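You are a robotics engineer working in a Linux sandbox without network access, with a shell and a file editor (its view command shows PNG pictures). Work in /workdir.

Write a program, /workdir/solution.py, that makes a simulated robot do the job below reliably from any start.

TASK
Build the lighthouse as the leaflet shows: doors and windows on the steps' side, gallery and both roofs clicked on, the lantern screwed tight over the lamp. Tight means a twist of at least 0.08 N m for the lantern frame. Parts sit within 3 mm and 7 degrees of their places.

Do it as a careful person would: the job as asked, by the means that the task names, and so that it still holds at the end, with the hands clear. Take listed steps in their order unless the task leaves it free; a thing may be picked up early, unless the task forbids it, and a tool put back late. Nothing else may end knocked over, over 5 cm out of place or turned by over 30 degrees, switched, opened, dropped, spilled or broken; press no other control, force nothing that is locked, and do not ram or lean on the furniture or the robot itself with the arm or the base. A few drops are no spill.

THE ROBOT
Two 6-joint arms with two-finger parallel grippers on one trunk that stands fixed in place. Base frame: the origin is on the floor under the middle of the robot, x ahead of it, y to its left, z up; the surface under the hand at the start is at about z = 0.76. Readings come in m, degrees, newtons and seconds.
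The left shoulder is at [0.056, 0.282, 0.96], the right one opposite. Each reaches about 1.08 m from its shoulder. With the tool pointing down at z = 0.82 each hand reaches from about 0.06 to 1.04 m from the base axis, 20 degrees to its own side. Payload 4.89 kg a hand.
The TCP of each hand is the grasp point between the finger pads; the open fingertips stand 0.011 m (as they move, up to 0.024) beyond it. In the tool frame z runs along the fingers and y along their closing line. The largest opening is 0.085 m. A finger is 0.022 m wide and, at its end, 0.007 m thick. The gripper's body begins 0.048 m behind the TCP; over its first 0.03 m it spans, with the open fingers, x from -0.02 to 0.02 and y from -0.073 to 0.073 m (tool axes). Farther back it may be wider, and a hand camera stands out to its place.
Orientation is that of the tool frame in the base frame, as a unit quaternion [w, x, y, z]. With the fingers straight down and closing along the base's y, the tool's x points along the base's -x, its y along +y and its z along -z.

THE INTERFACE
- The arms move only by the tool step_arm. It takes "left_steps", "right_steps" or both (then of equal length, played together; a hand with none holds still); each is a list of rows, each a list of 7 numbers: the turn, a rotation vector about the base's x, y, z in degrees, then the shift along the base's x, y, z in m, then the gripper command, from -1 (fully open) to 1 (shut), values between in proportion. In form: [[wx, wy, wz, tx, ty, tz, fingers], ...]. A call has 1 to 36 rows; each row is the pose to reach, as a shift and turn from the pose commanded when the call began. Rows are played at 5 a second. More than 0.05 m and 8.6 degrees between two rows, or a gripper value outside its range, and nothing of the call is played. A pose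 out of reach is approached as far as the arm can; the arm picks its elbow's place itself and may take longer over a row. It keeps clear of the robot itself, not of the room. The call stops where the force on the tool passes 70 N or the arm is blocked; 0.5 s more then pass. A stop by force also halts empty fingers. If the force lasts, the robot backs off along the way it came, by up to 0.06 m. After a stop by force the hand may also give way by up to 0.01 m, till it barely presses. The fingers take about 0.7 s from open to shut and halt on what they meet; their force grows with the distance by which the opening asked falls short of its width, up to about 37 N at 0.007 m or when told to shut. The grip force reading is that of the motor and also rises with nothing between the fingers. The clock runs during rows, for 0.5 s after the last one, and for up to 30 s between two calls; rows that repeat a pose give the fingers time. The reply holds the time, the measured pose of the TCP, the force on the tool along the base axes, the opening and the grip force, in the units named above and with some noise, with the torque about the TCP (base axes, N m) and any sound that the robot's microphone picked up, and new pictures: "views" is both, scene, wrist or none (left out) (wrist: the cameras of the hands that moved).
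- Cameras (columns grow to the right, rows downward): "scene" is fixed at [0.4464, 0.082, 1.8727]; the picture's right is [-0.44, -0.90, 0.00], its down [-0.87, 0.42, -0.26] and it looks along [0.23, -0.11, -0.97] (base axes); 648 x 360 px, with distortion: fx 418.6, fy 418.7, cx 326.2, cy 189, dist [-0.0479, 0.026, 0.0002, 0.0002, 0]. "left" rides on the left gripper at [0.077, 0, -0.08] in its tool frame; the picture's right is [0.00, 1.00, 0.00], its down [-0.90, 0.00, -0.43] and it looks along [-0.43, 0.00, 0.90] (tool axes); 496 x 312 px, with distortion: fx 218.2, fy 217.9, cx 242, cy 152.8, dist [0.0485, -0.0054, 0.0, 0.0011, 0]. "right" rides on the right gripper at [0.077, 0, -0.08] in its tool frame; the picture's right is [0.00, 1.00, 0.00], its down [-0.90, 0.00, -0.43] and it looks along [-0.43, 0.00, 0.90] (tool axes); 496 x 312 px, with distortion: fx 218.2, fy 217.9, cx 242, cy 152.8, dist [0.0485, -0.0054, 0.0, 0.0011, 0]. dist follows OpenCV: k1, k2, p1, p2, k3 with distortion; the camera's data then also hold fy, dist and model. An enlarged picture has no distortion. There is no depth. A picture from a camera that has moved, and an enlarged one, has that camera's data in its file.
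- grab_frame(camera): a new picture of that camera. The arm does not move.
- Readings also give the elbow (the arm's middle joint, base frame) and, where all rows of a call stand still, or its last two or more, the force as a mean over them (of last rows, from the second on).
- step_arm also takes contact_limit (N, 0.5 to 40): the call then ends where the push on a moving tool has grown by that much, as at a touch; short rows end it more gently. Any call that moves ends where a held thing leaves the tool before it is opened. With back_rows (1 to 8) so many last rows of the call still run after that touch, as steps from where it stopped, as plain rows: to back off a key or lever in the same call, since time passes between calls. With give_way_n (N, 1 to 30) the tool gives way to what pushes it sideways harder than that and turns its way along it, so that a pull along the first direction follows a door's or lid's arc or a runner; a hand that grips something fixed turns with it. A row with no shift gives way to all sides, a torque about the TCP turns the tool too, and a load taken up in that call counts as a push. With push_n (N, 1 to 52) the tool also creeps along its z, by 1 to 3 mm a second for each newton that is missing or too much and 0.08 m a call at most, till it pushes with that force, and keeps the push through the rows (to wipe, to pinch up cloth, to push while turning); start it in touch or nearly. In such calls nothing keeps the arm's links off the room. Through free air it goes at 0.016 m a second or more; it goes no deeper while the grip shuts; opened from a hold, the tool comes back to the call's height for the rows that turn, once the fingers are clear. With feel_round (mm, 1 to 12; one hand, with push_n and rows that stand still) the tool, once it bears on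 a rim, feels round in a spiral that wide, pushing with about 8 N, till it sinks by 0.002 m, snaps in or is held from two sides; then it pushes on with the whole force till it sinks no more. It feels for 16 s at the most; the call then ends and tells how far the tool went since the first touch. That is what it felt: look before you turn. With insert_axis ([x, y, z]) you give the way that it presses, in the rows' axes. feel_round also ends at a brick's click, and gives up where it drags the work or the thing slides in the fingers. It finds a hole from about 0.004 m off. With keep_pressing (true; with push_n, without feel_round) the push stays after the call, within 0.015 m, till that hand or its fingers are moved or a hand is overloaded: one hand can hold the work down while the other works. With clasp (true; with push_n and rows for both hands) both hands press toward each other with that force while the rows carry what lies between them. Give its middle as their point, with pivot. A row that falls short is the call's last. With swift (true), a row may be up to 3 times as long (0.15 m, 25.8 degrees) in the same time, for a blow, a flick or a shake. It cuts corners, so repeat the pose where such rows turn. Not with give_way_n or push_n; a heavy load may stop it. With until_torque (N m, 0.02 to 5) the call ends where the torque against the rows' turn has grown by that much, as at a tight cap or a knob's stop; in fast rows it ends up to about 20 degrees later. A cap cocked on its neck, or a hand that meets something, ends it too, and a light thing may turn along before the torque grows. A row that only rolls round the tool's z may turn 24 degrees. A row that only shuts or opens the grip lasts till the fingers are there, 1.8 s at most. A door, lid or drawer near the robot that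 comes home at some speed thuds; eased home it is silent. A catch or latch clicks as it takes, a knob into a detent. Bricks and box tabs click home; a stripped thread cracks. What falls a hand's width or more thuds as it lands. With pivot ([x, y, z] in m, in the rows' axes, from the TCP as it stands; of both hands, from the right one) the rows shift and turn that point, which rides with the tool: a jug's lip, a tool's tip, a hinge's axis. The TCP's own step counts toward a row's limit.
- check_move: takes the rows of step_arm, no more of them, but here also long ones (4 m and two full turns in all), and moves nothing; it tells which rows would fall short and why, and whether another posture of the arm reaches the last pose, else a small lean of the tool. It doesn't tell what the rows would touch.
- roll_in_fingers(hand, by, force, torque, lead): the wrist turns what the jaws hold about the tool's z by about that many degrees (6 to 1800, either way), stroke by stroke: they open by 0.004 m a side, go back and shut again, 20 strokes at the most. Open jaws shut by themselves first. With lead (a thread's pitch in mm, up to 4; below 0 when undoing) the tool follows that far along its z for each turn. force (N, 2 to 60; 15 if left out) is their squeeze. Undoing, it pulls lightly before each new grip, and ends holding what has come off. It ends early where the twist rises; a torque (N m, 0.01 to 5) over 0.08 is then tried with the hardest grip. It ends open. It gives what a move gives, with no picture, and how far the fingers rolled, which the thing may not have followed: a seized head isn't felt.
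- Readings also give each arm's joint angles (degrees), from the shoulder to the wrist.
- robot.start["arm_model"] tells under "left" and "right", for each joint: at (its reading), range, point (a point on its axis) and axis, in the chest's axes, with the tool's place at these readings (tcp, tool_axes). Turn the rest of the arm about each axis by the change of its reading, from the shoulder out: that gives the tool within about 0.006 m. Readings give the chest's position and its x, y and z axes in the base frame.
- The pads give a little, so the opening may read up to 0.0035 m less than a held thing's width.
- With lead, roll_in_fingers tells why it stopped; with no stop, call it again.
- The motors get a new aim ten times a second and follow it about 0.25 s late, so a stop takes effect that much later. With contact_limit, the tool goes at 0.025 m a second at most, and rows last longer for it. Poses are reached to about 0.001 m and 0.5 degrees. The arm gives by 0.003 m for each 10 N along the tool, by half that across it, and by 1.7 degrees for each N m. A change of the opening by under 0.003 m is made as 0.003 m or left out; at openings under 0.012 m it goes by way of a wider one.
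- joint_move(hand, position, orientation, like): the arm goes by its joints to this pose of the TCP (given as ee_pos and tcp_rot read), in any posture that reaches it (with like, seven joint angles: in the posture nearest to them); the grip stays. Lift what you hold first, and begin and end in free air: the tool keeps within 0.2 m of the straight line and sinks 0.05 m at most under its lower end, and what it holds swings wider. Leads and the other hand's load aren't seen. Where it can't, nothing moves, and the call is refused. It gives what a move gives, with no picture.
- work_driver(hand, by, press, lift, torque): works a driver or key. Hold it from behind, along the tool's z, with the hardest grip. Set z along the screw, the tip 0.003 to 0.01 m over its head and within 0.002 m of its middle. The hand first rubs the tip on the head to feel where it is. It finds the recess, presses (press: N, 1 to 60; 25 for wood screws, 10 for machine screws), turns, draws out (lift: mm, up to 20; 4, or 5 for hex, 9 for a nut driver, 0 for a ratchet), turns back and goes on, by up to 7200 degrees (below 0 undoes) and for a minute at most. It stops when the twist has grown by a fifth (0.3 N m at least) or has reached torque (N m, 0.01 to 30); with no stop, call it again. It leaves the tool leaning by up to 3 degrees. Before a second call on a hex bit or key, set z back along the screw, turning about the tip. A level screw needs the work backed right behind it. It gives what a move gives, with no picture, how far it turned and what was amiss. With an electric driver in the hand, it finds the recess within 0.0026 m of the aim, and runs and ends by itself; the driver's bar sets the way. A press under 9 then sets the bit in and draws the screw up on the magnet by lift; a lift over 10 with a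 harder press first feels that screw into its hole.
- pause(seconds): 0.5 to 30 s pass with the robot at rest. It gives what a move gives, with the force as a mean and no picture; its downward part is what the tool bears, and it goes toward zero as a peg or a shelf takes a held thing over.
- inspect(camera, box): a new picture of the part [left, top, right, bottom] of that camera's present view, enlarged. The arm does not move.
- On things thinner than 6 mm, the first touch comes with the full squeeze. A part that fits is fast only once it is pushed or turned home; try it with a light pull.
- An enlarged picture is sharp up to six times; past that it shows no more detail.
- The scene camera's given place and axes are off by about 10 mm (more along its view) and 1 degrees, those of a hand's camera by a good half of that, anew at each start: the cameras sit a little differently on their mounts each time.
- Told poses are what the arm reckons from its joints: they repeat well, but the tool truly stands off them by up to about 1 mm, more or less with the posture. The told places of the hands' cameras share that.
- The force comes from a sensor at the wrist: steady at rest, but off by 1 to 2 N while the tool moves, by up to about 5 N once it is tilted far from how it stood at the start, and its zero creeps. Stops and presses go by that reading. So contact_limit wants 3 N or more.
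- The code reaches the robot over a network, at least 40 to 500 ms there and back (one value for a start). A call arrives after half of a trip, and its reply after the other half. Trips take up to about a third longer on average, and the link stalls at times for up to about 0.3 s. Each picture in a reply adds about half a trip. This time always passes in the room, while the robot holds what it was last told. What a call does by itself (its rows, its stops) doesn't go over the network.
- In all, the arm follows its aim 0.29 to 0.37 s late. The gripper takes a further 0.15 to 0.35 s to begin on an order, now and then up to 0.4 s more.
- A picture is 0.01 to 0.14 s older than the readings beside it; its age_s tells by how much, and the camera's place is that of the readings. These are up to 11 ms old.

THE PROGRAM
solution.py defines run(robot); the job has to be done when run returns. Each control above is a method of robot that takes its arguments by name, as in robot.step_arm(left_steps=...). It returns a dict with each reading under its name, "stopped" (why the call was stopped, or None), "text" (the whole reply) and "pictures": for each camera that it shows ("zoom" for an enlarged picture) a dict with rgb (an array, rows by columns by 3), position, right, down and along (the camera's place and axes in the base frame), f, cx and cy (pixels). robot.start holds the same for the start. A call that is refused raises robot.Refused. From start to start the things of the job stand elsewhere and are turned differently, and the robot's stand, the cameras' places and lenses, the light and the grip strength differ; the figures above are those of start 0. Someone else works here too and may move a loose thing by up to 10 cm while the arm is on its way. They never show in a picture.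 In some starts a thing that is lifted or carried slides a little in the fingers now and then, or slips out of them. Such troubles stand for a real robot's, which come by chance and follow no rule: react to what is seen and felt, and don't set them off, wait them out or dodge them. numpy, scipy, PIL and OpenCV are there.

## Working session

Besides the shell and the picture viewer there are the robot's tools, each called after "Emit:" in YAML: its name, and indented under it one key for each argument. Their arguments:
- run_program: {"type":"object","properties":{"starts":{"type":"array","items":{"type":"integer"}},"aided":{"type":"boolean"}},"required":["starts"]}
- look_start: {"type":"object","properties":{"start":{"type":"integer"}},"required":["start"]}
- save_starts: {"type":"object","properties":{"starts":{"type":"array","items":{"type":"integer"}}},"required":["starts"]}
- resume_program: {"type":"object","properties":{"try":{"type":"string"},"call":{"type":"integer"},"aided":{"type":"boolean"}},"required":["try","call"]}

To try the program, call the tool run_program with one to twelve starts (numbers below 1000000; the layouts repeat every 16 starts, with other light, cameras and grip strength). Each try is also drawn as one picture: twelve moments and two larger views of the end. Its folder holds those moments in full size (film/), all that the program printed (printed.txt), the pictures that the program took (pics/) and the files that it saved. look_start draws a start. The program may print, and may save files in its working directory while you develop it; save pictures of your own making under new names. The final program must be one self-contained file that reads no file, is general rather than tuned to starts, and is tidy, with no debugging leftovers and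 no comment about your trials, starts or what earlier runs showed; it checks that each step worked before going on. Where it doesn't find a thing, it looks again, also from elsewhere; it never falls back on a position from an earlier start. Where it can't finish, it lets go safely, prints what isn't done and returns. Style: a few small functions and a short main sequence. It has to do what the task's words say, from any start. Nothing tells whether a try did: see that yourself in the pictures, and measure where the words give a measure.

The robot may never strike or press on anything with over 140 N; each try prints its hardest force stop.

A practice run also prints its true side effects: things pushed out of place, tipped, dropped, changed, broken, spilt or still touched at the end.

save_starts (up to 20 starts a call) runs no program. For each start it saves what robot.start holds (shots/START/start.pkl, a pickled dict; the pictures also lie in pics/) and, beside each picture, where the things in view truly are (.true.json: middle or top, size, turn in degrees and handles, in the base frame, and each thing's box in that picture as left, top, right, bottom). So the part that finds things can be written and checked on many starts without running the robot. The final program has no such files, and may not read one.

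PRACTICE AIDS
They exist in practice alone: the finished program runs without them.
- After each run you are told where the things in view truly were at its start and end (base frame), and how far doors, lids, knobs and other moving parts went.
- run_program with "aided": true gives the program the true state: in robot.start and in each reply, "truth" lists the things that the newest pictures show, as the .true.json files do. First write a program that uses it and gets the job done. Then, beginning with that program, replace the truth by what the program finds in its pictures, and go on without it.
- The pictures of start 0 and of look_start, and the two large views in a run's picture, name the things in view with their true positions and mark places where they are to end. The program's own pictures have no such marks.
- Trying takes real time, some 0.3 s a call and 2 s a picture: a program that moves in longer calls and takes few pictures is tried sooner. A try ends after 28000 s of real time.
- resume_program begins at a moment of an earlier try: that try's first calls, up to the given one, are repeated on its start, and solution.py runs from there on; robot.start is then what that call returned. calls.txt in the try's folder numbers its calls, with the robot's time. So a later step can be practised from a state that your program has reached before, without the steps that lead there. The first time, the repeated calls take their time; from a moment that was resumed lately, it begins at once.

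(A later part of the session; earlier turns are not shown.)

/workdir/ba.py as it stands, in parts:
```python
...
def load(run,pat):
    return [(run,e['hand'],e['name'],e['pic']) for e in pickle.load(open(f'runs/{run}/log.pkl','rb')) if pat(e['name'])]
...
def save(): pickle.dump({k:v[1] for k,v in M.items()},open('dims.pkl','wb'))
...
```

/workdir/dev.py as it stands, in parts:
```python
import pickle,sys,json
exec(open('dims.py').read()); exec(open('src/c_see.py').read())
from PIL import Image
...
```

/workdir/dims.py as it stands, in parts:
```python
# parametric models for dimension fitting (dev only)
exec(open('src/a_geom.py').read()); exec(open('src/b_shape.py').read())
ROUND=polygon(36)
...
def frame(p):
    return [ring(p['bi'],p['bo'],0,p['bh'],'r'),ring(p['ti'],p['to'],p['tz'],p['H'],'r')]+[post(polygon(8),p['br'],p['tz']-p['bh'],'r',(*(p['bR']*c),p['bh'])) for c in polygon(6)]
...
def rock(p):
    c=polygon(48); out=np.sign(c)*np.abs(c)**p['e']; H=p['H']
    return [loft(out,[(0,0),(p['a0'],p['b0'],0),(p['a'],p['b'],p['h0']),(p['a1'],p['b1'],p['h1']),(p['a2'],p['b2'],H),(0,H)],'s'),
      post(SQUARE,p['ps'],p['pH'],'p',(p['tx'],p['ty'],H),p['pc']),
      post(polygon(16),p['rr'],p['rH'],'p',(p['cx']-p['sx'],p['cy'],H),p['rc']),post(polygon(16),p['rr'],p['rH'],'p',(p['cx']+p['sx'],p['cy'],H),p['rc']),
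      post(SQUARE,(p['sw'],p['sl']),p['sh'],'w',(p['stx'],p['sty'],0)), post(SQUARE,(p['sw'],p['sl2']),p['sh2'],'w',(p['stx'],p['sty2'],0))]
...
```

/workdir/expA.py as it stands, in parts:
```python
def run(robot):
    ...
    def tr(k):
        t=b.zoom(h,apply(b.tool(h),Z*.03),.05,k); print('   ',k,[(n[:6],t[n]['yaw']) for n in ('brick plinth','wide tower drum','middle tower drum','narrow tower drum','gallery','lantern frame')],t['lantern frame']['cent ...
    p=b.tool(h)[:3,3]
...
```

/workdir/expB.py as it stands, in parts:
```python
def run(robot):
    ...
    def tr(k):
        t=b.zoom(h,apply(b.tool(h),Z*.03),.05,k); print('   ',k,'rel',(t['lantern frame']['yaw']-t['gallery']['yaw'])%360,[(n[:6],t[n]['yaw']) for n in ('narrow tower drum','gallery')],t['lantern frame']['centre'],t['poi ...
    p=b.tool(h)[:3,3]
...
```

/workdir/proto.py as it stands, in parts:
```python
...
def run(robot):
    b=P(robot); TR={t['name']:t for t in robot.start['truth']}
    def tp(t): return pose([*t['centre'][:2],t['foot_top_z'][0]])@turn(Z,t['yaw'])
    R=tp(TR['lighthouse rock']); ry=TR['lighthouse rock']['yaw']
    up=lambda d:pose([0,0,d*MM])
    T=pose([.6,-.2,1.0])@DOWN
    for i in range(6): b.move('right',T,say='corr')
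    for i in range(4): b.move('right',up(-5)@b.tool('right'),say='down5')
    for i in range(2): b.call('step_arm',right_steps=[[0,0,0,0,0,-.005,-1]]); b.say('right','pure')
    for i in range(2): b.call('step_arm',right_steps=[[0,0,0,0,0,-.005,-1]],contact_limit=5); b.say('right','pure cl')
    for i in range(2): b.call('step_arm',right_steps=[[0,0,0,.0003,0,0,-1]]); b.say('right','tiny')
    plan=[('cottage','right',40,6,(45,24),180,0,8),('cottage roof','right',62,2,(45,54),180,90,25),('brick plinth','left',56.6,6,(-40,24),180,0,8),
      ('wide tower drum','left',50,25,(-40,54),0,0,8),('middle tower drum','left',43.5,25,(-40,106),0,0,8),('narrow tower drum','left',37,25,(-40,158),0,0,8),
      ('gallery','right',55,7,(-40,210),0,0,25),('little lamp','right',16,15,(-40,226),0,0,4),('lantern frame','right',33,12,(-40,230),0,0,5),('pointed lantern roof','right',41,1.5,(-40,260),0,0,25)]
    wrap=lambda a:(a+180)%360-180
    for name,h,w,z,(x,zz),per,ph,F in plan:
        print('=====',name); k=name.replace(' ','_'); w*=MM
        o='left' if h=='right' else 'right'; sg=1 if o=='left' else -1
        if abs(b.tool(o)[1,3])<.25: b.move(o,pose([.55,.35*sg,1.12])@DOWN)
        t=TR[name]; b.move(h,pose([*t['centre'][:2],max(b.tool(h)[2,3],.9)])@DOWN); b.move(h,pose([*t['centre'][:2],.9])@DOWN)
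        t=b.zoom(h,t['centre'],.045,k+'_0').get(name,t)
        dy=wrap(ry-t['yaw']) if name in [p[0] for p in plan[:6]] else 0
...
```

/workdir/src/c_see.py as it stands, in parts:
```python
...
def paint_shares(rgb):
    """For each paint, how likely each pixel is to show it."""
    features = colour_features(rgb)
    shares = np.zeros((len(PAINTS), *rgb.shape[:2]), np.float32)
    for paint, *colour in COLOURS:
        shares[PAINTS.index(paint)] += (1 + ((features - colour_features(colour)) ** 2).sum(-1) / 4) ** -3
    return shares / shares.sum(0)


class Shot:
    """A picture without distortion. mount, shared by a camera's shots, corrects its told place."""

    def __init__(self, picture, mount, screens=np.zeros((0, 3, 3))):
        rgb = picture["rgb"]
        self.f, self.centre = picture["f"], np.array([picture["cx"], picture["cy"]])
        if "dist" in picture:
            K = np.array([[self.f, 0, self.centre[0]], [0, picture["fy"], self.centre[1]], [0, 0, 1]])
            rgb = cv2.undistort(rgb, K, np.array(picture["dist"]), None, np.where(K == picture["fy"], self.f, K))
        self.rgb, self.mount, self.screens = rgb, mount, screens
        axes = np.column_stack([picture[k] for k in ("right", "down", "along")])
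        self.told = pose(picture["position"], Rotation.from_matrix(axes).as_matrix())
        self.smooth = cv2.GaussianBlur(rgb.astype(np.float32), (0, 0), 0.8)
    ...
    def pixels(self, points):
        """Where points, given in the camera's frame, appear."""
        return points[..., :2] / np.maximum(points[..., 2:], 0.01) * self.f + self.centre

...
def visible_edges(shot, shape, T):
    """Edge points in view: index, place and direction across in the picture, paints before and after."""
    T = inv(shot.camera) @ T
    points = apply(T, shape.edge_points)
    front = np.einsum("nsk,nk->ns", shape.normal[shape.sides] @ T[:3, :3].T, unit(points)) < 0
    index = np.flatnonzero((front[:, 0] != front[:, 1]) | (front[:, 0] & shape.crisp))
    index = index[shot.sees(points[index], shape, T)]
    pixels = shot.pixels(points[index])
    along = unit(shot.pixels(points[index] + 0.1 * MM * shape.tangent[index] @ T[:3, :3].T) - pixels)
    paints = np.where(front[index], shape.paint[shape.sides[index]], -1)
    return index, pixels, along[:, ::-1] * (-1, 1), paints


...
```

```bash
cd /workdir
sed -n 200,212p runs/007_start0/calls.txt; python3 - <<'E'
import json,glob,pickle,numpy as np
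for s in range(16):
    T={}
    for f in glob.glob(f'shots/{s}/pics/*.true.json')+glob.glob(f'shots/{s+16}/pics/*.true.json'):
        for t in json.load(open(f))['things']: T[(t['name'],round(t['centre'][1],1))]=t
    r=[t for t in T.values() if 'rock' in t['name']][0]
    st=pickle.load(open(f'shots/{s}/start.pkl','rb'))
    print(s,'rock',r['centre'][:2],r['yaw'],'z',r['foot_top_z'][0],'| boards',[(t['centre'][:2],t['yaw']) for t in T.values() if 'board' in t['name']],'| leaf',[(t['centre'],t['size'],t['yaw']) for t in T.values() if 'leaflet' in t['name']],'chest',st['chest position'])
    print('     ',[(t['name'][:12],t['centre'][:2],t['foot_top_z'][1]) for t in T.values() if not any(k in t['name'] for k in ('rock','board','leaflet','drum','plinth','cottage','gallery','lantern','lamp','biscuit'))])
E
```

```text
200 363.4 s step_arm
201 366.1 s step_arm
202 366.5 s inspect
203 369.5 s step_arm
204 372.6 s step_arm
205 375.2 s step_arm
206 441.8 s roll_in_fingers
207 442.3 s inspect
208 468.8 s roll_in_fingers
209 469.2 s inspect
210 471.4 s step_arm
211 472.9 s step_arm
212 473.4 s inspect
0 rock [0.702, 0.063] 33.0 z 0.76 | boards [([0.708, -0.285], -88.0), ([0.696, 0.363], -91.0)] | leaf [] chest [0.0001, -0.0, 0.96]
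      [('striped menu', [0.927, -0.404], 0.838)]
1 rock [0.637, -0.028] 178.0 z 0.76 | boards [([0.615, -0.305], -90.0), ([0.626, 0.27], -95.0)] | leaf [([0.88, -0.02, 0.893], [0.42, 0.193, 0.265], -90.0)] chest [0.0001, 0.0, 0.96]
      [('striped menu', [0.827, -0.454], 0.838)]
2 rock [0.684, 0.013] 1.0 z 0.76 | boards [([0.646, -0.262], -93.0), ([0.664, 0.35], -88.0)] | leaf [] chest [-0.0001, 0.0, 0.9599]
      [('striped menu', [0.877, -0.404], 0.838)]
3 rock [0.772, -0.071] -95.0 z 0.76 | boards [([0.71, -0.361], -90.0), ([0.737, 0.259], -89.0)] | leaf [([0.98, -0.07, 0.893], [0.42, 0.193, 0.265], -90.0)] chest [-0.0, -0.0002, 0.96]
      [('striped menu', [0.927, -0.504], 0.838)]
4 rock [0.67, -0.017] 23.0 z 0.76 | boards [([0.655, -0.299], -94.0), ([0.682, 0.305], -90.0)] | leaf [] chest [-0.0, -0.0001, 0.96]
      [('striped menu', [0.877, -0.454], 0.838)]
5 rock [0.685, -0.013] 92.0 z 0.76 | boards [([0.653, -0.311], -88.0), ([0.643, 0.288], -91.0)] | leaf [] chest [0.0001, 0.0001, 0.9599]
      [('striped menu', [0.877, -0.454], 0.838)]
6 rock [0.705, 0.14] -158.0 z 0.76 | boards [([0.728, 0.447], -94.0), ([0.715, -0.155], -90.0)] | leaf [] chest [0.0, 0.0001, 0.9599]
      [('striped menu', [0.944, 0.506], 0.844)]
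7 rock [0.817, -0.048] -93.0 z 0.76 | boards [([0.738, 0.286], -90.0), ([0.757, -0.36], -88.0)] | leaf [] chest [0.0001, 0.0001, 0.9599]
      []
8 rock [0.666, 0.152] -92.0 z 0.76 | boards [([0.59, -0.154], -90.0), ([0.6, 0.436], -86.0)] | leaf [([0.88, 0.13, 0.893], [0.42, 0.193, 0.265], -90.0)] chest [0.0002, 0.0, 0.9601]
      [('striped menu', [0.827, -0.304], 0.838), ('striped menu', [0.844, 0.506], 0.844)]
9 rock [0.624, 0.084] 77.0 z 0.76 | boards [([0.615, -0.205], -90.0), ([0.615, 0.405], -90.0)] | leaf [([0.88, 0.08, 0.893], [0.42, 0.193, 0.265], -90.0)] chest [0.0001, 0.0001, 0.96]
      [('striped menu', [0.827, -0.354], 0.838), ('striped menu', [0.844, 0.456], 0.844)]
10 rock [0.633, 0.125] 2.0 z 0.76 | boards [([0.615, -0.155], -90.0), ([0.605, 0.404], -94.0)] | leaf [] chest [0.0, -0.0001, 0.9601]
      [('striped menu', [0.844, 0.506], 0.844), ('striped menu', [0.827, -0.304], 0.838)]
11 rock [0.72, 0.091] -13.0 z 0.76 | boards [([0.7, -0.23], -88.0), ([0.72, 0.388], -88.0)] | leaf [] chest [-0.0, 0.0001, 0.96]
      [('striped menu', [0.927, -0.354], 0.838)]
12 rock [0.77, 0.033] -89.0 z 0.76 | boards [([0.715, -0.305], -90.0), ([0.715, 0.305], -90.0)] | leaf [] chest [0.0001, -0.0001, 0.9601]
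      [('striped menu', [0.927, -0.454], 0.838)]
13 rock [0.646, 0.005] -62.0 z 0.76 | boards [([0.652, 0.309], -88.0), ([0.665, -0.305], -90.0)] | leaf [] chest [0.0, 0.0001, 0.96]
      [('striped menu', [0.894, 0.356], 0.844), ('striped menu', [0.877, -0.454], 0.838)]
14 rock [0.728, -0.049] 46.0 z 0.76 | boards [([0.715, 0.255], -90.0), ([0.714, -0.351], -90.0)] | leaf [] chest [0.0, -0.0001, 0.9599]
      [('striped menu', [0.944, 0.306], 0.844), ('striped menu', [0.927, -0.504], 0.838)]
15 rock [0.722, 0.009] -97.0 z 0.76 | boards [([0.665, 0.305], -90.0), ([0.665, -0.305], -90.0)] | leaf [([0.93, -0.02, 0.893], [0.42, 0.193, 0.265], -90.0)] chest [-0.0, -0.0, 0.96]
      [('striped menu', [0.894, 0.356], 0.844), ('striped menu', [0.877, -0.454], 0.838)]
```

View /workdir/v/scenes0.png

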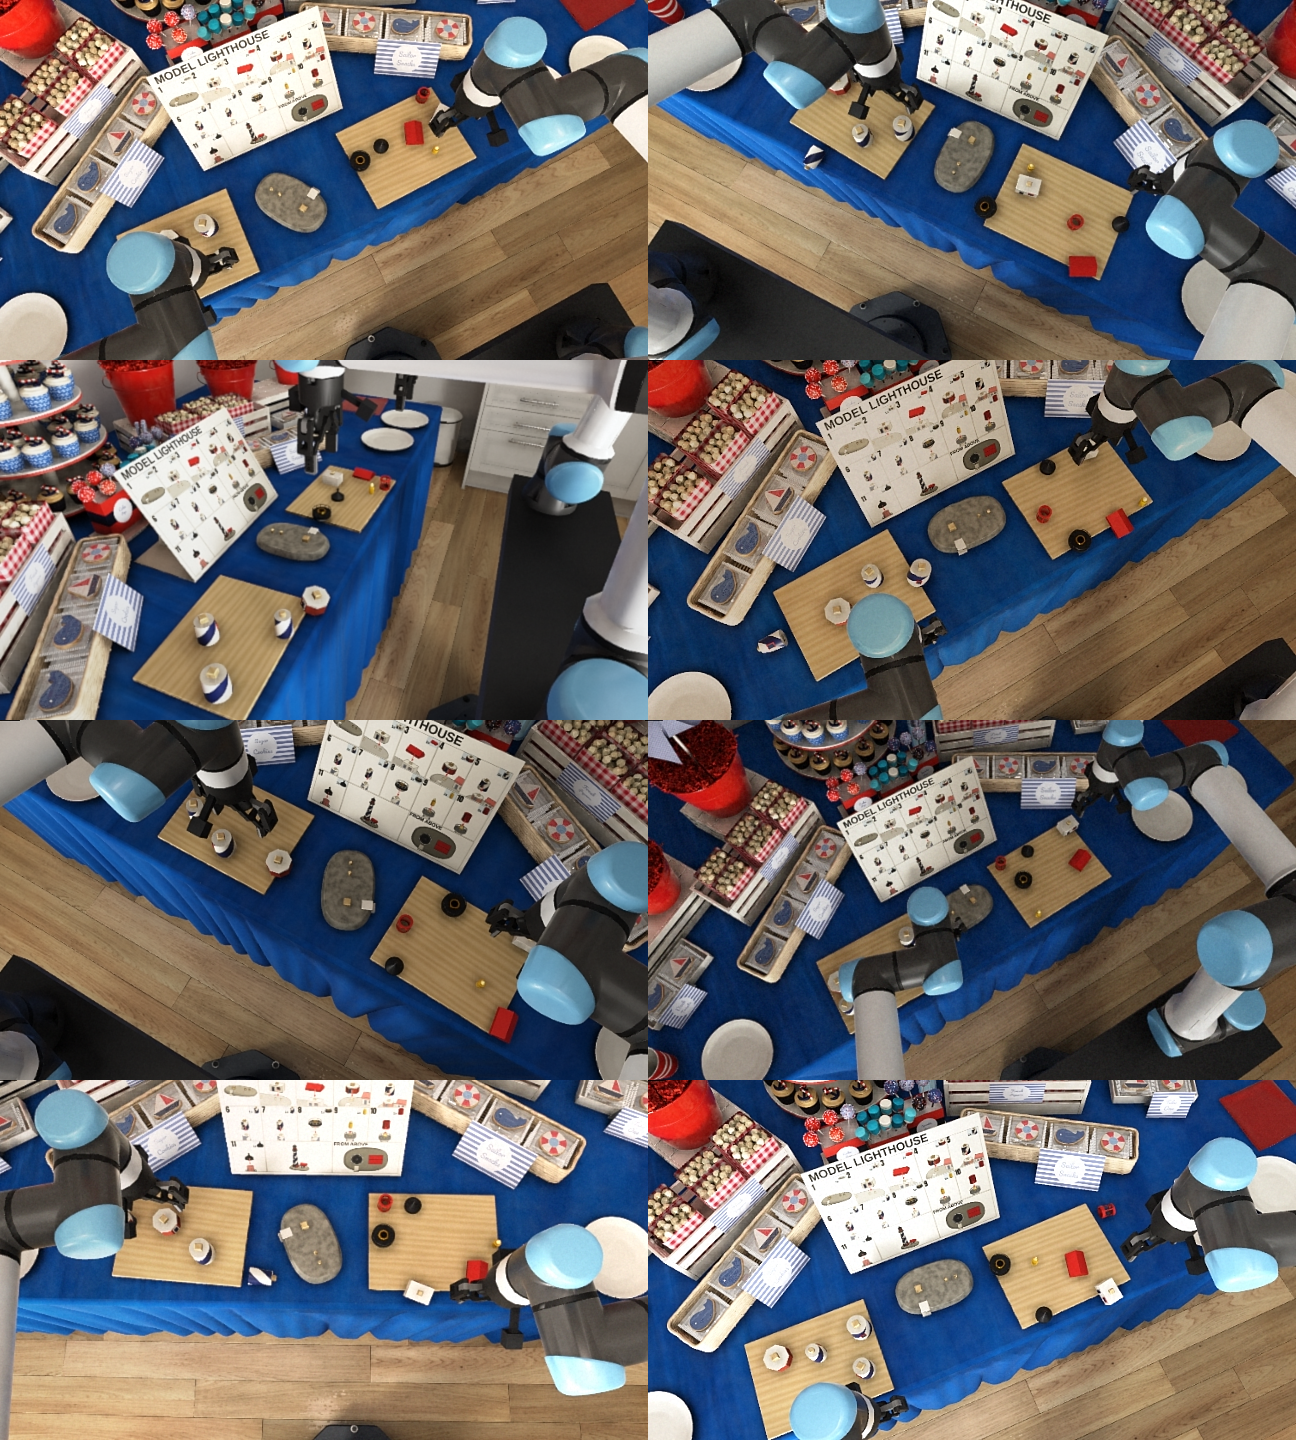

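```bash
cd /workdir; mkdir -p old; cp -r src old/src0; mv t1.py t2.py t3.py proto.py expA.py expB.py old/; rm src/c_see.py; sed -i "s#src/a_geom#old/src0/a_geom#; s#src/b_shape#old/src0/b_shape#" dims.py; sed -i "s#src/c_see#old/src0/c_see#" dev.py
cat > src/a_geom.py <<'E'
"""Builds the model lighthouse in the leaflet's order.

Shapes of the parts are fitted to the hand cameras' pictures, which are first calibrated on the rock.
Each part is found, stood up if need be, set in its place by touch, and looked at again.
"""
from functools import lru_cache
from itertools import product

import cv2
import numpy as np
from scipy.spatial import ConvexHull
from scipy.spatial.transform import Rotation

MM = 0.001
X, Y, Z = np.eye(3)
inv, norm = np.linalg.inv, np.linalg.norm
chance = np.random.default_rng(0)


class Mishap(Exception):
    """A step did not work."""


# ---------------------------------------------------------------- poses (4 x 4 matrices, or stacks of them)

def pose(position=(0, 0, 0), axes=np.eye(3)):
    T = np.zeros((*np.broadcast_shapes(np.shape(position)[:-1], axes.shape[:-2]), 4, 4))
    T[..., :3, :3], T[..., :3, 3], T[..., 3, 3] = axes, position, 1
    return T


def turn(axis, degrees=1):
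    return pose(axes=Rotation.from_rotvec(np.multiply.outer(degrees, axis), degrees=True).as_matrix())


def rotation(T):
    """The rotation vector of a pose, in degrees."""
    return Rotation.from_matrix(T[..., :3, :3]).as_rotvec(degrees=True)


def apply(T, points):
    if np.ndim(points) == 1:
        return T[..., :3, :3] @ points + T[..., :3, 3]
    return points @ T[..., :3, :3].swapaxes(-1, -2) + T[..., None, :3, 3]


def unit(v):
    return v / (norm(v, axis=-1, keepdims=True) + 1e-12)


def angle(u, v):
    return np.degrees(np.arccos(np.clip((unit(u) * unit(v)).sum(-1), -1, 1)))


def raised(T, height):
    return pose(np.multiply.outer(height, Z)) @ T


def nudge(T, shift, spin, about):
    """T shifted, and turned by a rotation vector (radians) about a point of its own."""
    centre = apply(T, about)
    return pose(centre + shift, Rotation.from_rotvec(spin).as_matrix()) @ pose(-centre) @ T


def leaning(axis):
    """The rotation vector (degrees) that tips the vertical onto an axis."""
    return unit(np.cross(Z, axis)) * angle(Z, axis)[..., None]


DOWN = turn(Y, 180)


def tool_pose(terms):
    """The pose of a tool from its six terms: x, y, z, lean about x and y, azimuth."""
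    terms = np.asarray(terms, float)
    return pose(terms[..., :3]) @ turn(terms[..., 3:] * (1, 1, 0)) @ turn(Z, terms[..., 5]) @ DOWN


def tool_terms(T):
    lean = leaning(-T[..., :3, 2])
    level = turn(-lean) @ T
    azimuth = np.degrees(np.arctan2(-level[..., 1, :1], -level[..., 0, :1]))
    return np.concatenate([T[..., :3, 3], lean[..., :2], azimuth], -1)
E
cat > src/b_shape.py <<'E'


# ---------------------------------------------------------------- shapes

PAINTS = "wnrkyspc"  # white, navy, red, black, yellow, stone, pale wood, cloth


def polygon(sides, phase=0.0):
    a = (np.arange(sides) + phase) * 2 * np.pi / sides
    return np.c_[np.cos(a), np.sin(a)]


SQUARE, OCTAGON, ROUND = polygon(4, 0.5) * np.sqrt(2), polygon(8, 0.5) / np.cos(np.pi / 8), polygon(36)


def loft(outline, profile, paints, at=(0, 0, 0), twist=0):
    """A solid in mm: the outline scaled to each (rx, [ry,] z) of the profile, one paint a band."""
    rings = np.array([apply(turn(Z, twist * p[-1]), np.c_[outline * p[:-1], np.full(len(outline), p[-1])])
                      for p in profile])
    bands = [np.resize([PAINTS.index(c) for c in band], len(outline)) for band in paints]
    return (rings + at) * MM, np.resize(bands, (len(profile) - 1, len(outline)))


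def post(outline, size, height, paint, at=(0, 0, 0), chamfer=0):
    size = np.broadcast_to(size, 2)
    profile = [(0, 0), (*size, 0), (*size, height - chamfer), (*(size - chamfer), height), (0, height)]
    return loft(outline, profile if chamfer else profile[:3] + profile[4:], paint, at)


def ring(inner, outer, low, high, paint):
    return loft(ROUND, [(inner, low), (outer, low), (outer, high), (inner, high), (inner, low)], paint)


class Shape:
    """The faces of some solids, with points spread over the faces and along the edges."""

    def __init__(self, solids):
        quads, paints, pairs, ends = [], [], [], []
        for rings, paint in solids:
            beside = np.roll(rings, -1, axis=1)
            face = sum(map(len, quads)) + np.arange(paint.size).reshape(paint.shape)
            quads.append(np.stack([rings[:-1], beside[:-1], beside[1:], rings[1:]], 2).reshape(-1, 4, 3))
            paints.append(paint.ravel())
            pairs += [np.stack([face, np.roll(face, 1, axis)], -1).reshape(-1, 2) for axis in (0, 1)]
            ends += [quads[-1][:, [0, 1]], quads[-1][:, [3, 0]]]
        quads, self.paint, pairs, ends = map(np.concatenate, (quads, paints, pairs, ends))
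        area = np.cross(quads[:, 2] - quads[:, 0], quads[:, 3] - quads[:, 1])
        self.normal = unit(area)
        self.triangles = np.concatenate([quads[:, :3], quads[:, [0, 2, 3]]])
        self.solids = [rings.reshape(-1, 3) for rings, _ in solids]
        self.hull = ConvexHull(np.concatenate(self.solids))
        self.corners = self.hull.points[self.hull.vertices]
        self.middle = (self.corners.min(0) + self.corners.max(0)) / 2
        self.radius = norm(self.corners - self.middle, axis=1).max()
        self.spread_over_faces(quads, norm(area, axis=1))
        self.spread_along_edges(ends, pairs)

    def spread_over_faces(self, quads, area, count=1000):
        self.face = np.searchsorted(np.cumsum(area) / area.sum(), np.arange(0.5, count) * 0.618034 % 1)
        u, v = chance.random((2, count, 1))
        a, b, c, d = quads[self.face].swapaxes(0, 1)
        low, high = norm(a - b, axis=1)[:, None], norm(c - d, axis=1)[:, None]
        v = v * (low + high) / (low + np.sqrt(low ** 2 + v * (high ** 2 - low ** 2)))
        self.skin = (1 - v) * ((1 - u) * a + u * b) + v * ((1 - u) * d + u * c)

    def spread_along_edges(self, ends, pairs):
        along = ends[:, 1] - ends[:, 0]
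        length = np.cumsum(norm(along, axis=1))
        place = np.arange(0.3 * MM, length[-1], self.radius / 28)
        edge = np.searchsorted(length, place)
        self.tangent, self.sides = unit(along[edge]), pairs[edge]
        self.edge_points = ends[edge, 1] - (length[edge] - place)[:, None] * self.tangent
        normals, paints = self.normal[self.sides], self.paint[self.sides]
        bend = angle(normals[:, 0], normals[:, 1])
        self.crisp = (bend > 32) | (paints[:, 0] != paints[:, 1])
        halo = self.edge_points + 4 * MM * unit(normals.sum(1))
        outside = (halo @ self.hull.equations[:, :3].T + self.hull.equations[:, 3]).max(1) > MM
        pick = np.searchsorted(np.cumsum(bend * outside) / (bend * outside).sum(), np.arange(0.5, 500) * 0.618034 % 1)
        self.halo, self.halo_edge, self.halo_weight = halo[pick], pick, 1 / bend[pick]


def hidden(points, triangles):
    """Which points lie behind a triangle, seen from the origin."""
    facing = triangles[np.linalg.det(triangles) < -1e-12]
    weights = inv(facing.swapaxes(1, 2)).astype(np.float32) @ points.T.astype(np.float32)
    behind = weights.sum(1) > 1 + 0.8 * MM / norm(points, axis=1)
    return ((weights.min(1) > 0) & behind).any(0)
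E
cat > src/c_parts.py <<'E'


# ---------------------------------------------------------------- the kit and the hand (mm)

class Part(Shape):
    """A part of the kit. Its origin is the middle of its foot; doors and windows face its -y.

    seat: its x and z on the rock. base: what it sits on. entry: how far above the seat it meets that.
    widths: across the jaws, for even turns over half a round. tips: height of the fingertips on it.
    alike: in how many turns it looks nearly the same. ways: in how many turns it is right.
    """

    def __init__(self, name, solids, seat=(0, 0), base=None, entry=0, widths=(), tips=0, alike=1, ways=1, clicks=False):
        super().__init__(solids)
        self.name, self.seat, self.base = name, pose(np.array([seat[0], 0, seat[1]]) * MM), base
        self.entry, self.widths, self.tips = entry * MM, np.array(widths) * MM, tips * MM
        self.alike, self.ways, self.clicks = alike, ways, clicks


def opening(x, y, z, half, height, paint):
    """A door or window: a frame of that paint round a navy pane."""
    return [post(SQUARE, (half, 1.5), height, paint, (x, y + 1.5, z)),
            post(SQUARE, (half - 1.5, 0.5), height - 3, "n", (x, y + 0.3, z + 1.5))]


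def peg(z, half=8, height=12, outline=SQUARE, x=0):
    return post(outline, half, height, "p", (x, 0, z), 2)


def socket(half, paint, x=0):
    return post(SQUARE, half, 0.2, paint, (x, 0, -0.05))


def drum(name, foot, top, phase, z, base, top_peg):
    profile = [(0, 0), *zip(np.linspace(foot, top, 9), np.linspace(0, 52, 9)), (0, 52)]
    body = loft(polygon(36, phase / 10), profile, ["w", *["n" * 9 + "w" * 9] * 8, "w"], twist=2.77)
    solids = [body, top_peg, socket(8.3, "w"), *opening(0, -(foot + top) / 2 - 1.1, 17.2, 6.15, 17.4, "r")]
    return Part(name, solids, (-40, z), base, 12, [foot + top] * 12, 22, alike=2)


BOARD = Part("board", [post(SQUARE, (120, 155), 9, "p")])
ROCK = Part("rock", [
    loft(np.sign(polygon(48)) * abs(polygon(48)) ** 0.77,
         [(0, 0), (99.4, 59.7, 0), (100.4, 62.8, 6.1), (98, 61.4, 16.5), (90.3, 56.2, 24), (0, 24)], "s"),
    peg(24, x=-40), *[post(polygon(16), 4, 11, "p", (x, 0, 24), 1.6) for x in (32, 58)],
    post(SQUARE, (11, 12.6), 24.6, "w", (-40, -46.6, 0)), post(SQUARE, (11, 4.2), 11.8, "w", (-40, -62, 0))], alike=2)
COTTAGE = Part("cottage", [
    post(SQUARE, (28, 20), 30, "w"), peg(30, 6, 8), socket(4.3, "w", -13), socket(4.3, "w", 13),
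    *opening(-12, -21.3, 0.5, 6.6, 20.6, "w"), *opening(12, -21.3, 11, 7, 14, "r")],
    (45, 24), ROCK, 11, (40, 56), 6, alike=2)
ROOF = Part("cottage roof", [loft(SQUARE, [(0, 0), (31, 24, 0), (31, 24, 8), (31, 0.01, 24.9)], "r")],
            (45, 54), COTTAGE, 8, (48, 62), 2, ways=2, clicks=True)
PLINTH = Part("plinth", [
    loft(OCTAGON, [(0, 0), (28.3, 0), (28.3, 25), (28.3, 30), (0, 30)], "rrww"), peg(30), socket(8.3, "r"),
    *opening(0, -29.5, 1.4, 7, 21.3, "w")], (-40, 24), ROCK, 12, [56.6] * 4, 8, alike=8)
WIDE = drum("wide drum", 26.6, 23.35, 90.5, 54, PLINTH, peg(52))
MIDDLE = drum("middle drum", 23.35, 20.05, 54.5, 106, WIDE, peg(52))
NARROW = drum("narrow drum", 20.05, 16.75, 18.5, 158, MIDDLE, peg(52, 7, 10, ROUND))
GALLERY = Part("gallery", [
    loft(ROUND, [(0, 10), (7.3, 10), (7.3, 0), (17, 0), (27.5, 11), (27.5, 20), (8.6, 20), (8.6, 13), (0, 13)], "wwwwkkkk"),
    ring(8.6, 11.2, 20, 26, "y"), ring(25.7, 26.7, 28.2, 29.2, "k")],
    (-40, 210), NARROW, 10, [55] * 12, 7, ways=24, clicks=True)
LAMP = Part("lamp", [loft(polygon(24), [(0, 0), (7.2, 0), (8, 0.8), (8, 23.2), (7.2, 24), (3, 24), (5.4, 28.1),
                                        (4.6, 31.9), (0.5, 37.4), (0, 37.4)], "y")],
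            (-40, 223), GALLERY, 13, [16] * 12, 15, ways=24)
FRAME = Part("lantern frame", [ring(12.1, 16.5, 0, 8, "r"), ring(12.1, 16.5, 31, 36, "r"),
                               *[post(polygon(6), 1.1, 23, "r", (*(15.3 * at), 8)) for at in polygon(6)]],
             (-40, 230), GALLERY, 31, [33] * 12, 14, ways=24)
CAP = Part("pointed roof", [loft(ROUND, [(0, 5), (17, 5), (17, 0), (20.45, 0), (20.45, 10), (4.2, 23.5), (2.2, 26.9),
                                         (4.2, 30.7), (0.5, 37.7), (0, 37.7)], "k")],
           (-40, 261), FRAME, 5, [41] * 12, 1.8, ways=24, clicks=True)
LEAFLET_ORDER = COTTAGE, ROOF, PLINTH, WIDE, MIDDLE, NARROW, GALLERY, LAMP, FRAME, CAP

OPEN, PAD = 85 * MM, 11 * MM  # the widest opening; half a finger's width


def fingertips(width):
    """How far the fingertips stand beyond the TCP at an opening."""
    return np.sqrt((57.15 * MM) ** 2 - (width / 2 - 5.3 * MM) ** 2) - 32.6 * MM


@lru_cache(None)
def hand(millimetres):
    """The gripper with its camera at an opening, in the tool frame."""
    tip, half = fingertips(millimetres * MM) / MM, millimetres / 2
    fingers = [post(SQUARE, size, height, "k", (0, side * (half + out), tip - back)) for side in (-1, 1)
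               for size, height, out, back in (((11, 3.7), 37.5, 3.7, 37.5), ((7.5, 3.5), 33, 11, 37.5), ((19, 12), 20, 15, 57))]
    links = post(SQUARE, (20, max(half + 31, 62)), 50, "k", (0, 0, -98))
    return Shape([*fingers, links, post(OCTAGON, 42, 130, "k", (0, 0, -202)), post(SQUARE, (80, 22), 37, "k", (25, 0, -115))])
E
cat > src/d_see.py <<'E'


# ---------------------------------------------------------------- pictures

COLOURS = [("w", 200, 195, 185), ("w", 150, 140, 125), ("w", 250, 250, 245), ("n", 28, 30, 85), ("n", 45, 60, 90), ("r", 190, 35, 30), ("r", 170, 55, 40),
           ("r", 110, 20, 18), ("k", 35, 32, 30), ("k", 65, 58, 52), ("y", 205, 150, 20), ("y", 240, 220, 120), ("s", 135, 128, 115),
           ("p", 215, 180, 122), ("p", 150, 115, 72), ("c", 22, 80, 150), ("c", 10, 42, 85)]


def colour_features(rgb):
    log = np.log(np.asarray(rgb, np.float32) + 12)
    return np.stack([(log[..., 0] - log[..., 1]) / 0.08, (log[..., 2] - log[..., 1]) / 0.10, log.mean(-1) / 0.3], -1)


def paint_shares(rgb):
    """For each paint, how likely each pixel is to show it."""
    features = colour_features(rgb)
    shares = np.zeros((len(PAINTS), *rgb.shape[:2]), np.float32)
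    for paint, *colour in COLOURS:
        shares[PAINTS.index(paint)] += (1 + ((features - colour_features(colour)) ** 2).sum(-1) / 4) ** -3
    return shares / shares.sum(0)


def told_place(picture):
    axes = np.column_stack([picture[name] for name in ("right", "down", "along")])
    return pose(picture["position"], Rotation.from_matrix(axes).as_matrix())


class Shot:
    """A picture without distortion. mount, shared by a camera's shots, corrects its told place.

    screens are the shapes, with their poses, that stand in the way.
    """

    def __init__(self, picture, mount, screens=()):
        self.rgb, self.f, self.centre = picture["rgb"], picture["f"], np.float32([picture["cx"], picture["cy"]])
        if "dist" in picture:
            lens = np.array([[self.f, 0, picture["cx"]], [0, picture["fy"], picture["cy"]], [0, 0, 1]])
            self.rgb = cv2.undistort(self.rgb, lens, picture["dist"], None, np.where(lens == picture["fy"], self.f, lens))
        self.told, self.mount = told_place(picture), mount
        self.screens = np.concatenate([np.zeros((0, 3, 3))] + [apply(T, shape.triangles) for shape, T in screens])
        self.smooth = cv2.GaussianBlur(self.rgb.astype(np.float32), (0, 0), 0.8)
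        blind = np.pad(np.zeros(np.subtract(self.rgb.shape[:2], 2), np.uint8), 1, constant_values=1)
        for shape, T in screens:
            for solid in (apply(inv(self.camera) @ T, solid) for solid in shape.solids):
                if solid[:, 2].min() > 0.01:
                    cv2.fillConvexPoly(blind, cv2.convexHull(self.pixels(solid).astype(np.int32)), 1)
        self.shares = paint_shares(self.smooth) - 2 * blind

    @property
    def camera(self):
        return self.told @ self.mount

    def pixels(self, points):
        """Where points, given in the camera's frame, appear."""
        return points[..., :2] * (self.f / np.maximum(points[..., 2:], 0.01)) + self.centre

    def sees(self, points, shape, T):
        """Which points of a shape at T, both in the camera's frame, are in plain view."""
        pixels = self.pixels(points)
        inside = ((pixels > 3) & (pixels < np.array(self.rgb.shape[1::-1]) - 4)).all(-1)
        return inside & ~hidden(points, np.concatenate([apply(T, shape.triangles), apply(inv(self.camera), self.screens)]))

    def share(self, paint, pixels):
        """The share of a paint at pixels; less 2 where the picture ends or is screened."""
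        _, height, width = self.shares.shape
        u, v = (np.clip(pixels[..., i] + 0.5, 0, size - 1).astype(np.int32) for i, size in enumerate((width, height)))
        return self.shares.take((paint * height + v) * width + u)


# ---------------------------------------------------------------- searching pictures by colour

def likeness(shape, shots, poses, count=150):
    """For each pose, how far the shape's paints show within its outline and end there (up to 1)."""
    skin, face, halo, edge = shape.skin[:count], shape.face[:count], shape.halo[:count], shape.halo_edge[:count]
    shown, seen = np.zeros((2, 2, len(poses)))
    for shot in shots:
        T = (inv(shot.camera) @ poses).astype(np.float32)
        eye = -(T[:, None, :3, 3] @ T[:, :3, :3])[:, 0]
        front, *sides = [eye @ np.float32(shape.normal[faces].T) - np.float32(shape.normal[faces] * points).sum(1)
                         for faces, points in [(face, skin), *((s, shape.edge_points[edge]) for s in shape.sides[edge].T)]]
        outline = (sides[0] * sides[1] < 0) * np.float32(shape.halo_weight[:count])
        for i, (points, faces, weight) in enumerate([(skin, face, front.clip(0)), (halo, shape.sides[edge, 0], outline)]):
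            share = shot.share(shape.paint[faces], shot.pixels(apply(T, np.float32(points))))
            weight = weight * (share >= 0) / (weight.sum(1, keepdims=True) + 1e-9)
            shown[i] += (weight * share).sum(1)
            seen[i] += weight.sum(1)
    return shown[0] / (seen[0] + 0.2) - 0.6 * shown[1] / (seen[1] + 0.01)


def evolve(shape, shots, poses, spread, swing, rounds=9):
    """The best pose, and its likeness, among ever smaller changes (m, degrees) of the best ones so far."""
    for size in 0.75 ** np.arange(rounds):
        best = poses[np.argsort(-likeness(shape, shots, poses))[:20]]
        shift, spin = chance.normal(size=(2, 200, 3)) * chance.uniform(0.2, 1, (2, 200, 1)) * size
        poses = np.concatenate([best, nudge(best.repeat(10, 0), shift * spread, np.radians(spin * swing), shape.middle)])
    scores = likeness(shape, shots, poses, 500)
    return scores.max(), poses[scores.argmax()]


def resting(shape, places, tips):
    """Poses with the shape tipped as given, turned at random, and resting on these places."""
    T = turn(Z, chance.uniform(0, 360, len(places))) @ tips
    lowest = (T[:, 2, :3] @ shape.corners.T).min(1)
    return pose(places - apply(T, shape.middle) * (1, 1, 0) - np.outer(lowest, Z)) @ T


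def tipped(shape, count, least, most):
    """Random ways to tip a shape by between these angles."""
    return turn(X, chance.uniform(least, most, count)) @ turn(Z, chance.uniform(0, 360, count))


# ---------------------------------------------------------------- fitting a shape to the edges in pictures

def visible_edges(shot, shape, T):
    """Edge points in view: index, place and direction across in the picture, paints before and after."""
    T = inv(shot.camera) @ T
    points = apply(T, shape.edge_points)
    front = np.einsum("nsk,nk->ns", shape.normal[shape.sides] @ T[:3, :3].T, points) < 0
    index = np.flatnonzero((front[:, 0] != front[:, 1]) | (front[:, 0] & shape.crisp))
    index = index[shot.sees(points[index], shape, T)]
    pixels = shot.pixels(points[index])
    along = unit(shot.pixels(points[index] + 0.1 * MM * shape.tangent[index] @ T[:3, :3].T) - pixels)
    return index, pixels, along[:, ::-1] * (-1, 1), np.where(front[index], shape.paint[shape.sides[index]], -1)


def match_edges(shot, shape, T, reach):
    """Looks across each visible edge, as far as reach, for the edge in the picture, and says how clear it is."""
    index, pixels, across, paints = visible_edges(shot, shape, T)
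    if not len(index):
        return index, pixels, across, np.zeros(0)
    span = max(reach * shot.f / norm(apply(T, shape.middle) - shot.camera[:3, 3]), 2)
    steps = np.arange(-int(span) - 2, int(span) + 3)
    line = pixels[:, None] + steps[:, None] * across[:, None]
    lines = [np.float32(line + side * across[:, None, ::-1] * (-1, 1)) for side in (-1.5, 0, 1.5)]
    colour = np.sqrt(np.mean([cv2.remap(shot.smooth, at, None, cv2.INTER_LINEAR, None, cv2.BORDER_REPLICATE) for at in lines], 0) + 10)
    slope = norm(colour[:, 2:] - colour[:, :-2], axis=2)
    before, here, after = slope[:, :-2], slope[:, 1:-1], slope[:, 2:]
    score = (here >= before) * (here > after) * here ** 2 / (here ** 2 + 0.35 ** 2)
    for side, shift in ((0, -2.5), (1, 2.5)):
        share = shot.share(paints[:, side, None], line[:, 2:-2] + shift * across[:, None]) % 2
        score *= np.where(paints[:, side, None] < 0, 1, 0.3 + 0.7 * np.minimum(2.5 * share, 1))
    rows, best = np.arange(len(index)), (score * np.exp(-(steps[2:-2] / span) ** 2) * here ** 0.25).argmax(1)
    before, here, after = before[rows, best], here[rows, best], after[rows, best]
    offset = steps[2:-2][best] + np.clip((after - before) / (4 * here - 2 * before - 2 * after + 1e-6), -0.5, 0.5)
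    return index, pixels + offset[:, None] * across, across, score[rows, best]


def edge_errors(shot, shape, T, match):
    """How far matched edges lie off (m), and how that changes with the shape's and the camera's pose."""
    index, found, across, _ = match
    world = apply(T, shape.edge_points[index])
    points = apply(inv(shot.camera), world)
    error = ((shot.pixels(points) - found) * across).sum(1) * points[:, 2] / shot.f
    push = np.c_[across, -(across * points[:, :2]).sum(1) / points[:, 2]]
    push_world = push @ shot.camera[:3, :3].T
    return error, np.c_[push_world, np.cross(world - apply(T, shape.middle), push_world), -push, -np.cross(points, push)]


def weighed(shots, shape, T, matches, slack):
    """The errors of all matches, their slopes, and weights that fall off beyond the slack."""
    error, slopes = map(np.concatenate, zip(*[edge_errors(shot, shape, T, m) for shot, m in zip(shots, matches)]))
    return error, slopes, np.concatenate([m[3] for m in matches]) / (1 + (error / slack) ** 2)


def fit(shape, shots, T, reaches=(4, 2.5, 1.5, 1, 0.7), fixed=()):
    """The pose near T at which the shape's edges meet the pictures'. fixed: shifts (0-2) and turns (3-5) to leave out."""
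    damping = np.diag(np.repeat([0.2, 0.2 * shape.radius ** 2], 3) + 1e9 * np.isin(range(6), fixed))
    for reach in np.multiply(reaches, MM):
        matches = [match_edges(shot, shape, T, reach) for shot in shots]
        for _ in range(3):
            error, slopes, weight = weighed(shots, shape, T, matches, 0.4 * reach)
            J = slopes[:, :6]
            step = np.linalg.solve(J.T * weight @ J + damping, -J.T @ (weight * error))
            T = nudge(T, step[:3], step[3:], shape.middle)
    return T


def agreement(shape, shots, T):
    """For each edge point that should be in view, how well the pictures show it there (0 to 1)."""
    return weighed(shots, shape, T, [match_edges(shot, shape, T, MM) for shot in shots], 0.5 * MM)[2]


def fit_mount(shape, shots, poses):
    """Corrects the camera's mount so that a shape's poses, fitted shot by shot, become one, and returns that."""
    matches = [match_edges(shot, shape, T, MM) for shot, T in zip(shots, poses)]
    T, mount = poses[0], shots[0].mount
    for slack in np.geomspace(20 * MM, 0.4 * MM, 10):
        error, J, weight = weighed(shots, shape, T, matches, slack)
        step = np.linalg.solve(J.T * weight @ J + 1e-6 * np.eye(12), -J.T @ (weight * error))
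        T = nudge(T, step[:3], step[3:6], shape.middle)
        mount[:] = mount @ nudge(np.eye(4), step[6:9], step[9:], np.zeros(3))
    return T
E
cat > dv.py <<'E'
# dev helpers on top of src/
import glob,pickle,json,sys,time,os
for f in sorted(glob.glob('/workdir/src/*.py')): exec(compile(open(f).read(),f,'exec'))
from PIL import Image
np.set_printoptions(precision=2,suppress=True,linewidth=200)
NAMES={'lighthouse rock':ROCK,'brick plinth':PLINTH,'wide tower drum':WIDE,'middle tower drum':MIDDLE,'narrow tower drum':NARROW,'little lamp':LAMP,'cottage':COTTAGE,'gallery':GALLERY,'lantern frame':FRAME,'pointed lantern roof':CAP,'cottage roof':ROOF}
def draw(shot,items,scale=1,text=None):
    im=cv2.resize(shot.rgb,None,fx=scale,fy=scale,interpolation=cv2.INTER_CUBIC)
    for shape,T in items:
        idx,pix,ac,pa=visible_edges(shot,shape,T)
        for p in pix: cv2.circle(im,tuple(np.round((p+.5)*scale-.5).astype(int).tolist()),0 if scale<=1.5 else 1,(0,255,0),-1)
    if text: cv2.putText(im,text,(3,14),0,.45,(255,0,255),1)
    return im
PAL=np.array([(255,255,255),(60,0,160),(255,0,0),(0,0,0),(255,255,0),(130,130,130),(200,150,90),(0,130,255)],float)
def paints(shot): return (np.einsum('phw,pc->hwc',shot.shares%2,PAL)*np.where(shot.shares[0]<0,.5,1)[...,None]).astype(np.uint8)
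def montage(ims,out='v/a.png',cols=3):
    h=max(i.shape[0] for i in ims);w=max(i.shape[1] for i in ims)
    W=np.zeros((h*((len(ims)+cols-1)//cols),w*cols,3),np.uint8)
    for k,i in enumerate(ims): W[(k//cols)*h:(k//cols)*h+i.shape[0],(k%cols)*w:(k%cols)*w+i.shape[1]]=i
    Image.fromarray(W).save(out)
def truth(s):
    T={}
    for f in glob.glob(f'/workdir/shots/{s%16}/pics/*.true.json')+glob.glob(f'/workdir/shots/{s%16+16}/pics/*.true.json'):
        for t in json.load(open(f))['things']:
            if t['name'] in NAMES: T[NAMES[t['name']]]=t
    return T
def yaw(T): return np.degrees(np.arctan2(T[1,0],T[0,0]))
def wrap(a,p=360): return (a+p/2)%p-p/2
def quat(p,q): return pose(p,Rotation.from_quat(np.roll(q,-1)).as_matrix())
E
cat > t_rock.py <<'E'
exec(open('dv.py').read())
ims=[]
for s in range(36):
    st=pickle.load(open(f'shots/{s}/start.pkl','rb')); t=truth(s)[ROCK]; t0=time.time()
    shots=[Shot(st['pictures']['scene'],np.eye(4))]
    P=resting(ROCK,chance.uniform((.4,-.5,.76),(1.0,.5,.76),(6000,3)),np.eye(4))
    sc,T=evolve(ROCK,shots,P,np.array([15,15,5])*MM,np.array([0,0,20]))
    print(s,round(sc,2),(T[:3,3]-[*t['centre'][:2],.76])/MM,round(wrap(yaw(T)-t['yaw']),1),round(time.time()-t0,2))
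    if s<12: ims.append(draw(shots[0],[(ROCK,T)]))
montage(ims)
E
python3 t_rock.py
```

```text
0 0.27 [19.96 -9.41  4.29] 1.0 0.33
1 0.31 [17.6   8.06  3.69] 1.5 0.24
2 0.27 [-13.99  -4.32  -0.92] 3.7 0.23
3 0.22 [21.59  1.99  9.98] 3.2 0.23
4 0.16 [14.65 11.24  7.35] -172.6 0.22
5 0.12 [-151.44  372.1    -2.15] 150.9 0.24
6 0.28 [-1.5   3.07  6.17] 3.7 0.24
7 0.3 [  2.52 -12.73  -9.4 ] 3.2 0.22
8 0.31 [-2.11  1.   -1.91] 1.3 0.23
9 0.28 [ 14.02 -10.48   4.15] -178.9 0.21
10 0.31 [3.24 5.79 4.75] 0.2 0.22
11 0.27 [-2.34 20.54 -7.2 ] -170.9 0.3
12 0.3 [-5.43 -1.06 -2.82] 2.8 0.31
13 0.26 [-2.68  6.15 -1.59] 2.9 0.2
14 0.26 [ 6.95 -6.29 -7.2 ] 0.3 0.19
15 0.13 [126.85 491.04   3.05] 40.2 0.2
16 0.18 [-261.79  355.56  -10.07] 18.4 0.19
17 0.28 [-21.2    1.47   0.16] -177.9 0.18
18 0.29 [ 1.32 -4.09 -0.25] 0.8 0.19
19 0.3 [ 12.72 -22.16   1.8 ] 1.0 0.19
20 0.13 [258.55 499.23   3.44] -55.9 0.33
21 0.15 [175.66 510.92   1.59] -144.1 0.31
22 0.29 [  1.95 -15.19   0.87] 1.5 0.21
23 0.31 [ 4.09  9.93 -4.51] 4.2 0.21
24 0.3 [-5.16 16.41  4.96] 3.9 0.19
25 0.3 [ 5.12 39.95 -5.38] -175.3 0.26
26 0.22 [ 6.61 18.92  1.14] -178.1 0.28
27 0.25 [-25.58  12.92  -5.47] 5.5 0.32
28 0.32 [-7.95  6.26 -3.29] 0.7 0.28
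29 0.26 [ 2.32 11.94  6.09] 3.8 0.25
30 0.25 [-7.49  8.07 -5.04] 179.8 0.27
31 0.19 [-18.46   9.76   0.76] 5.0 0.29
32 0.16 [ 50.98 170.38   2.54] 60.5 0.21
33 0.28 [ 1.12 -1.02  0.29] 6.7 0.3
34 0.28 [ 26.33 -11.13  -0.01] -0.2 0.33
35 0.18 [-248.74  115.22   -2.42] -98.2 0.26
```

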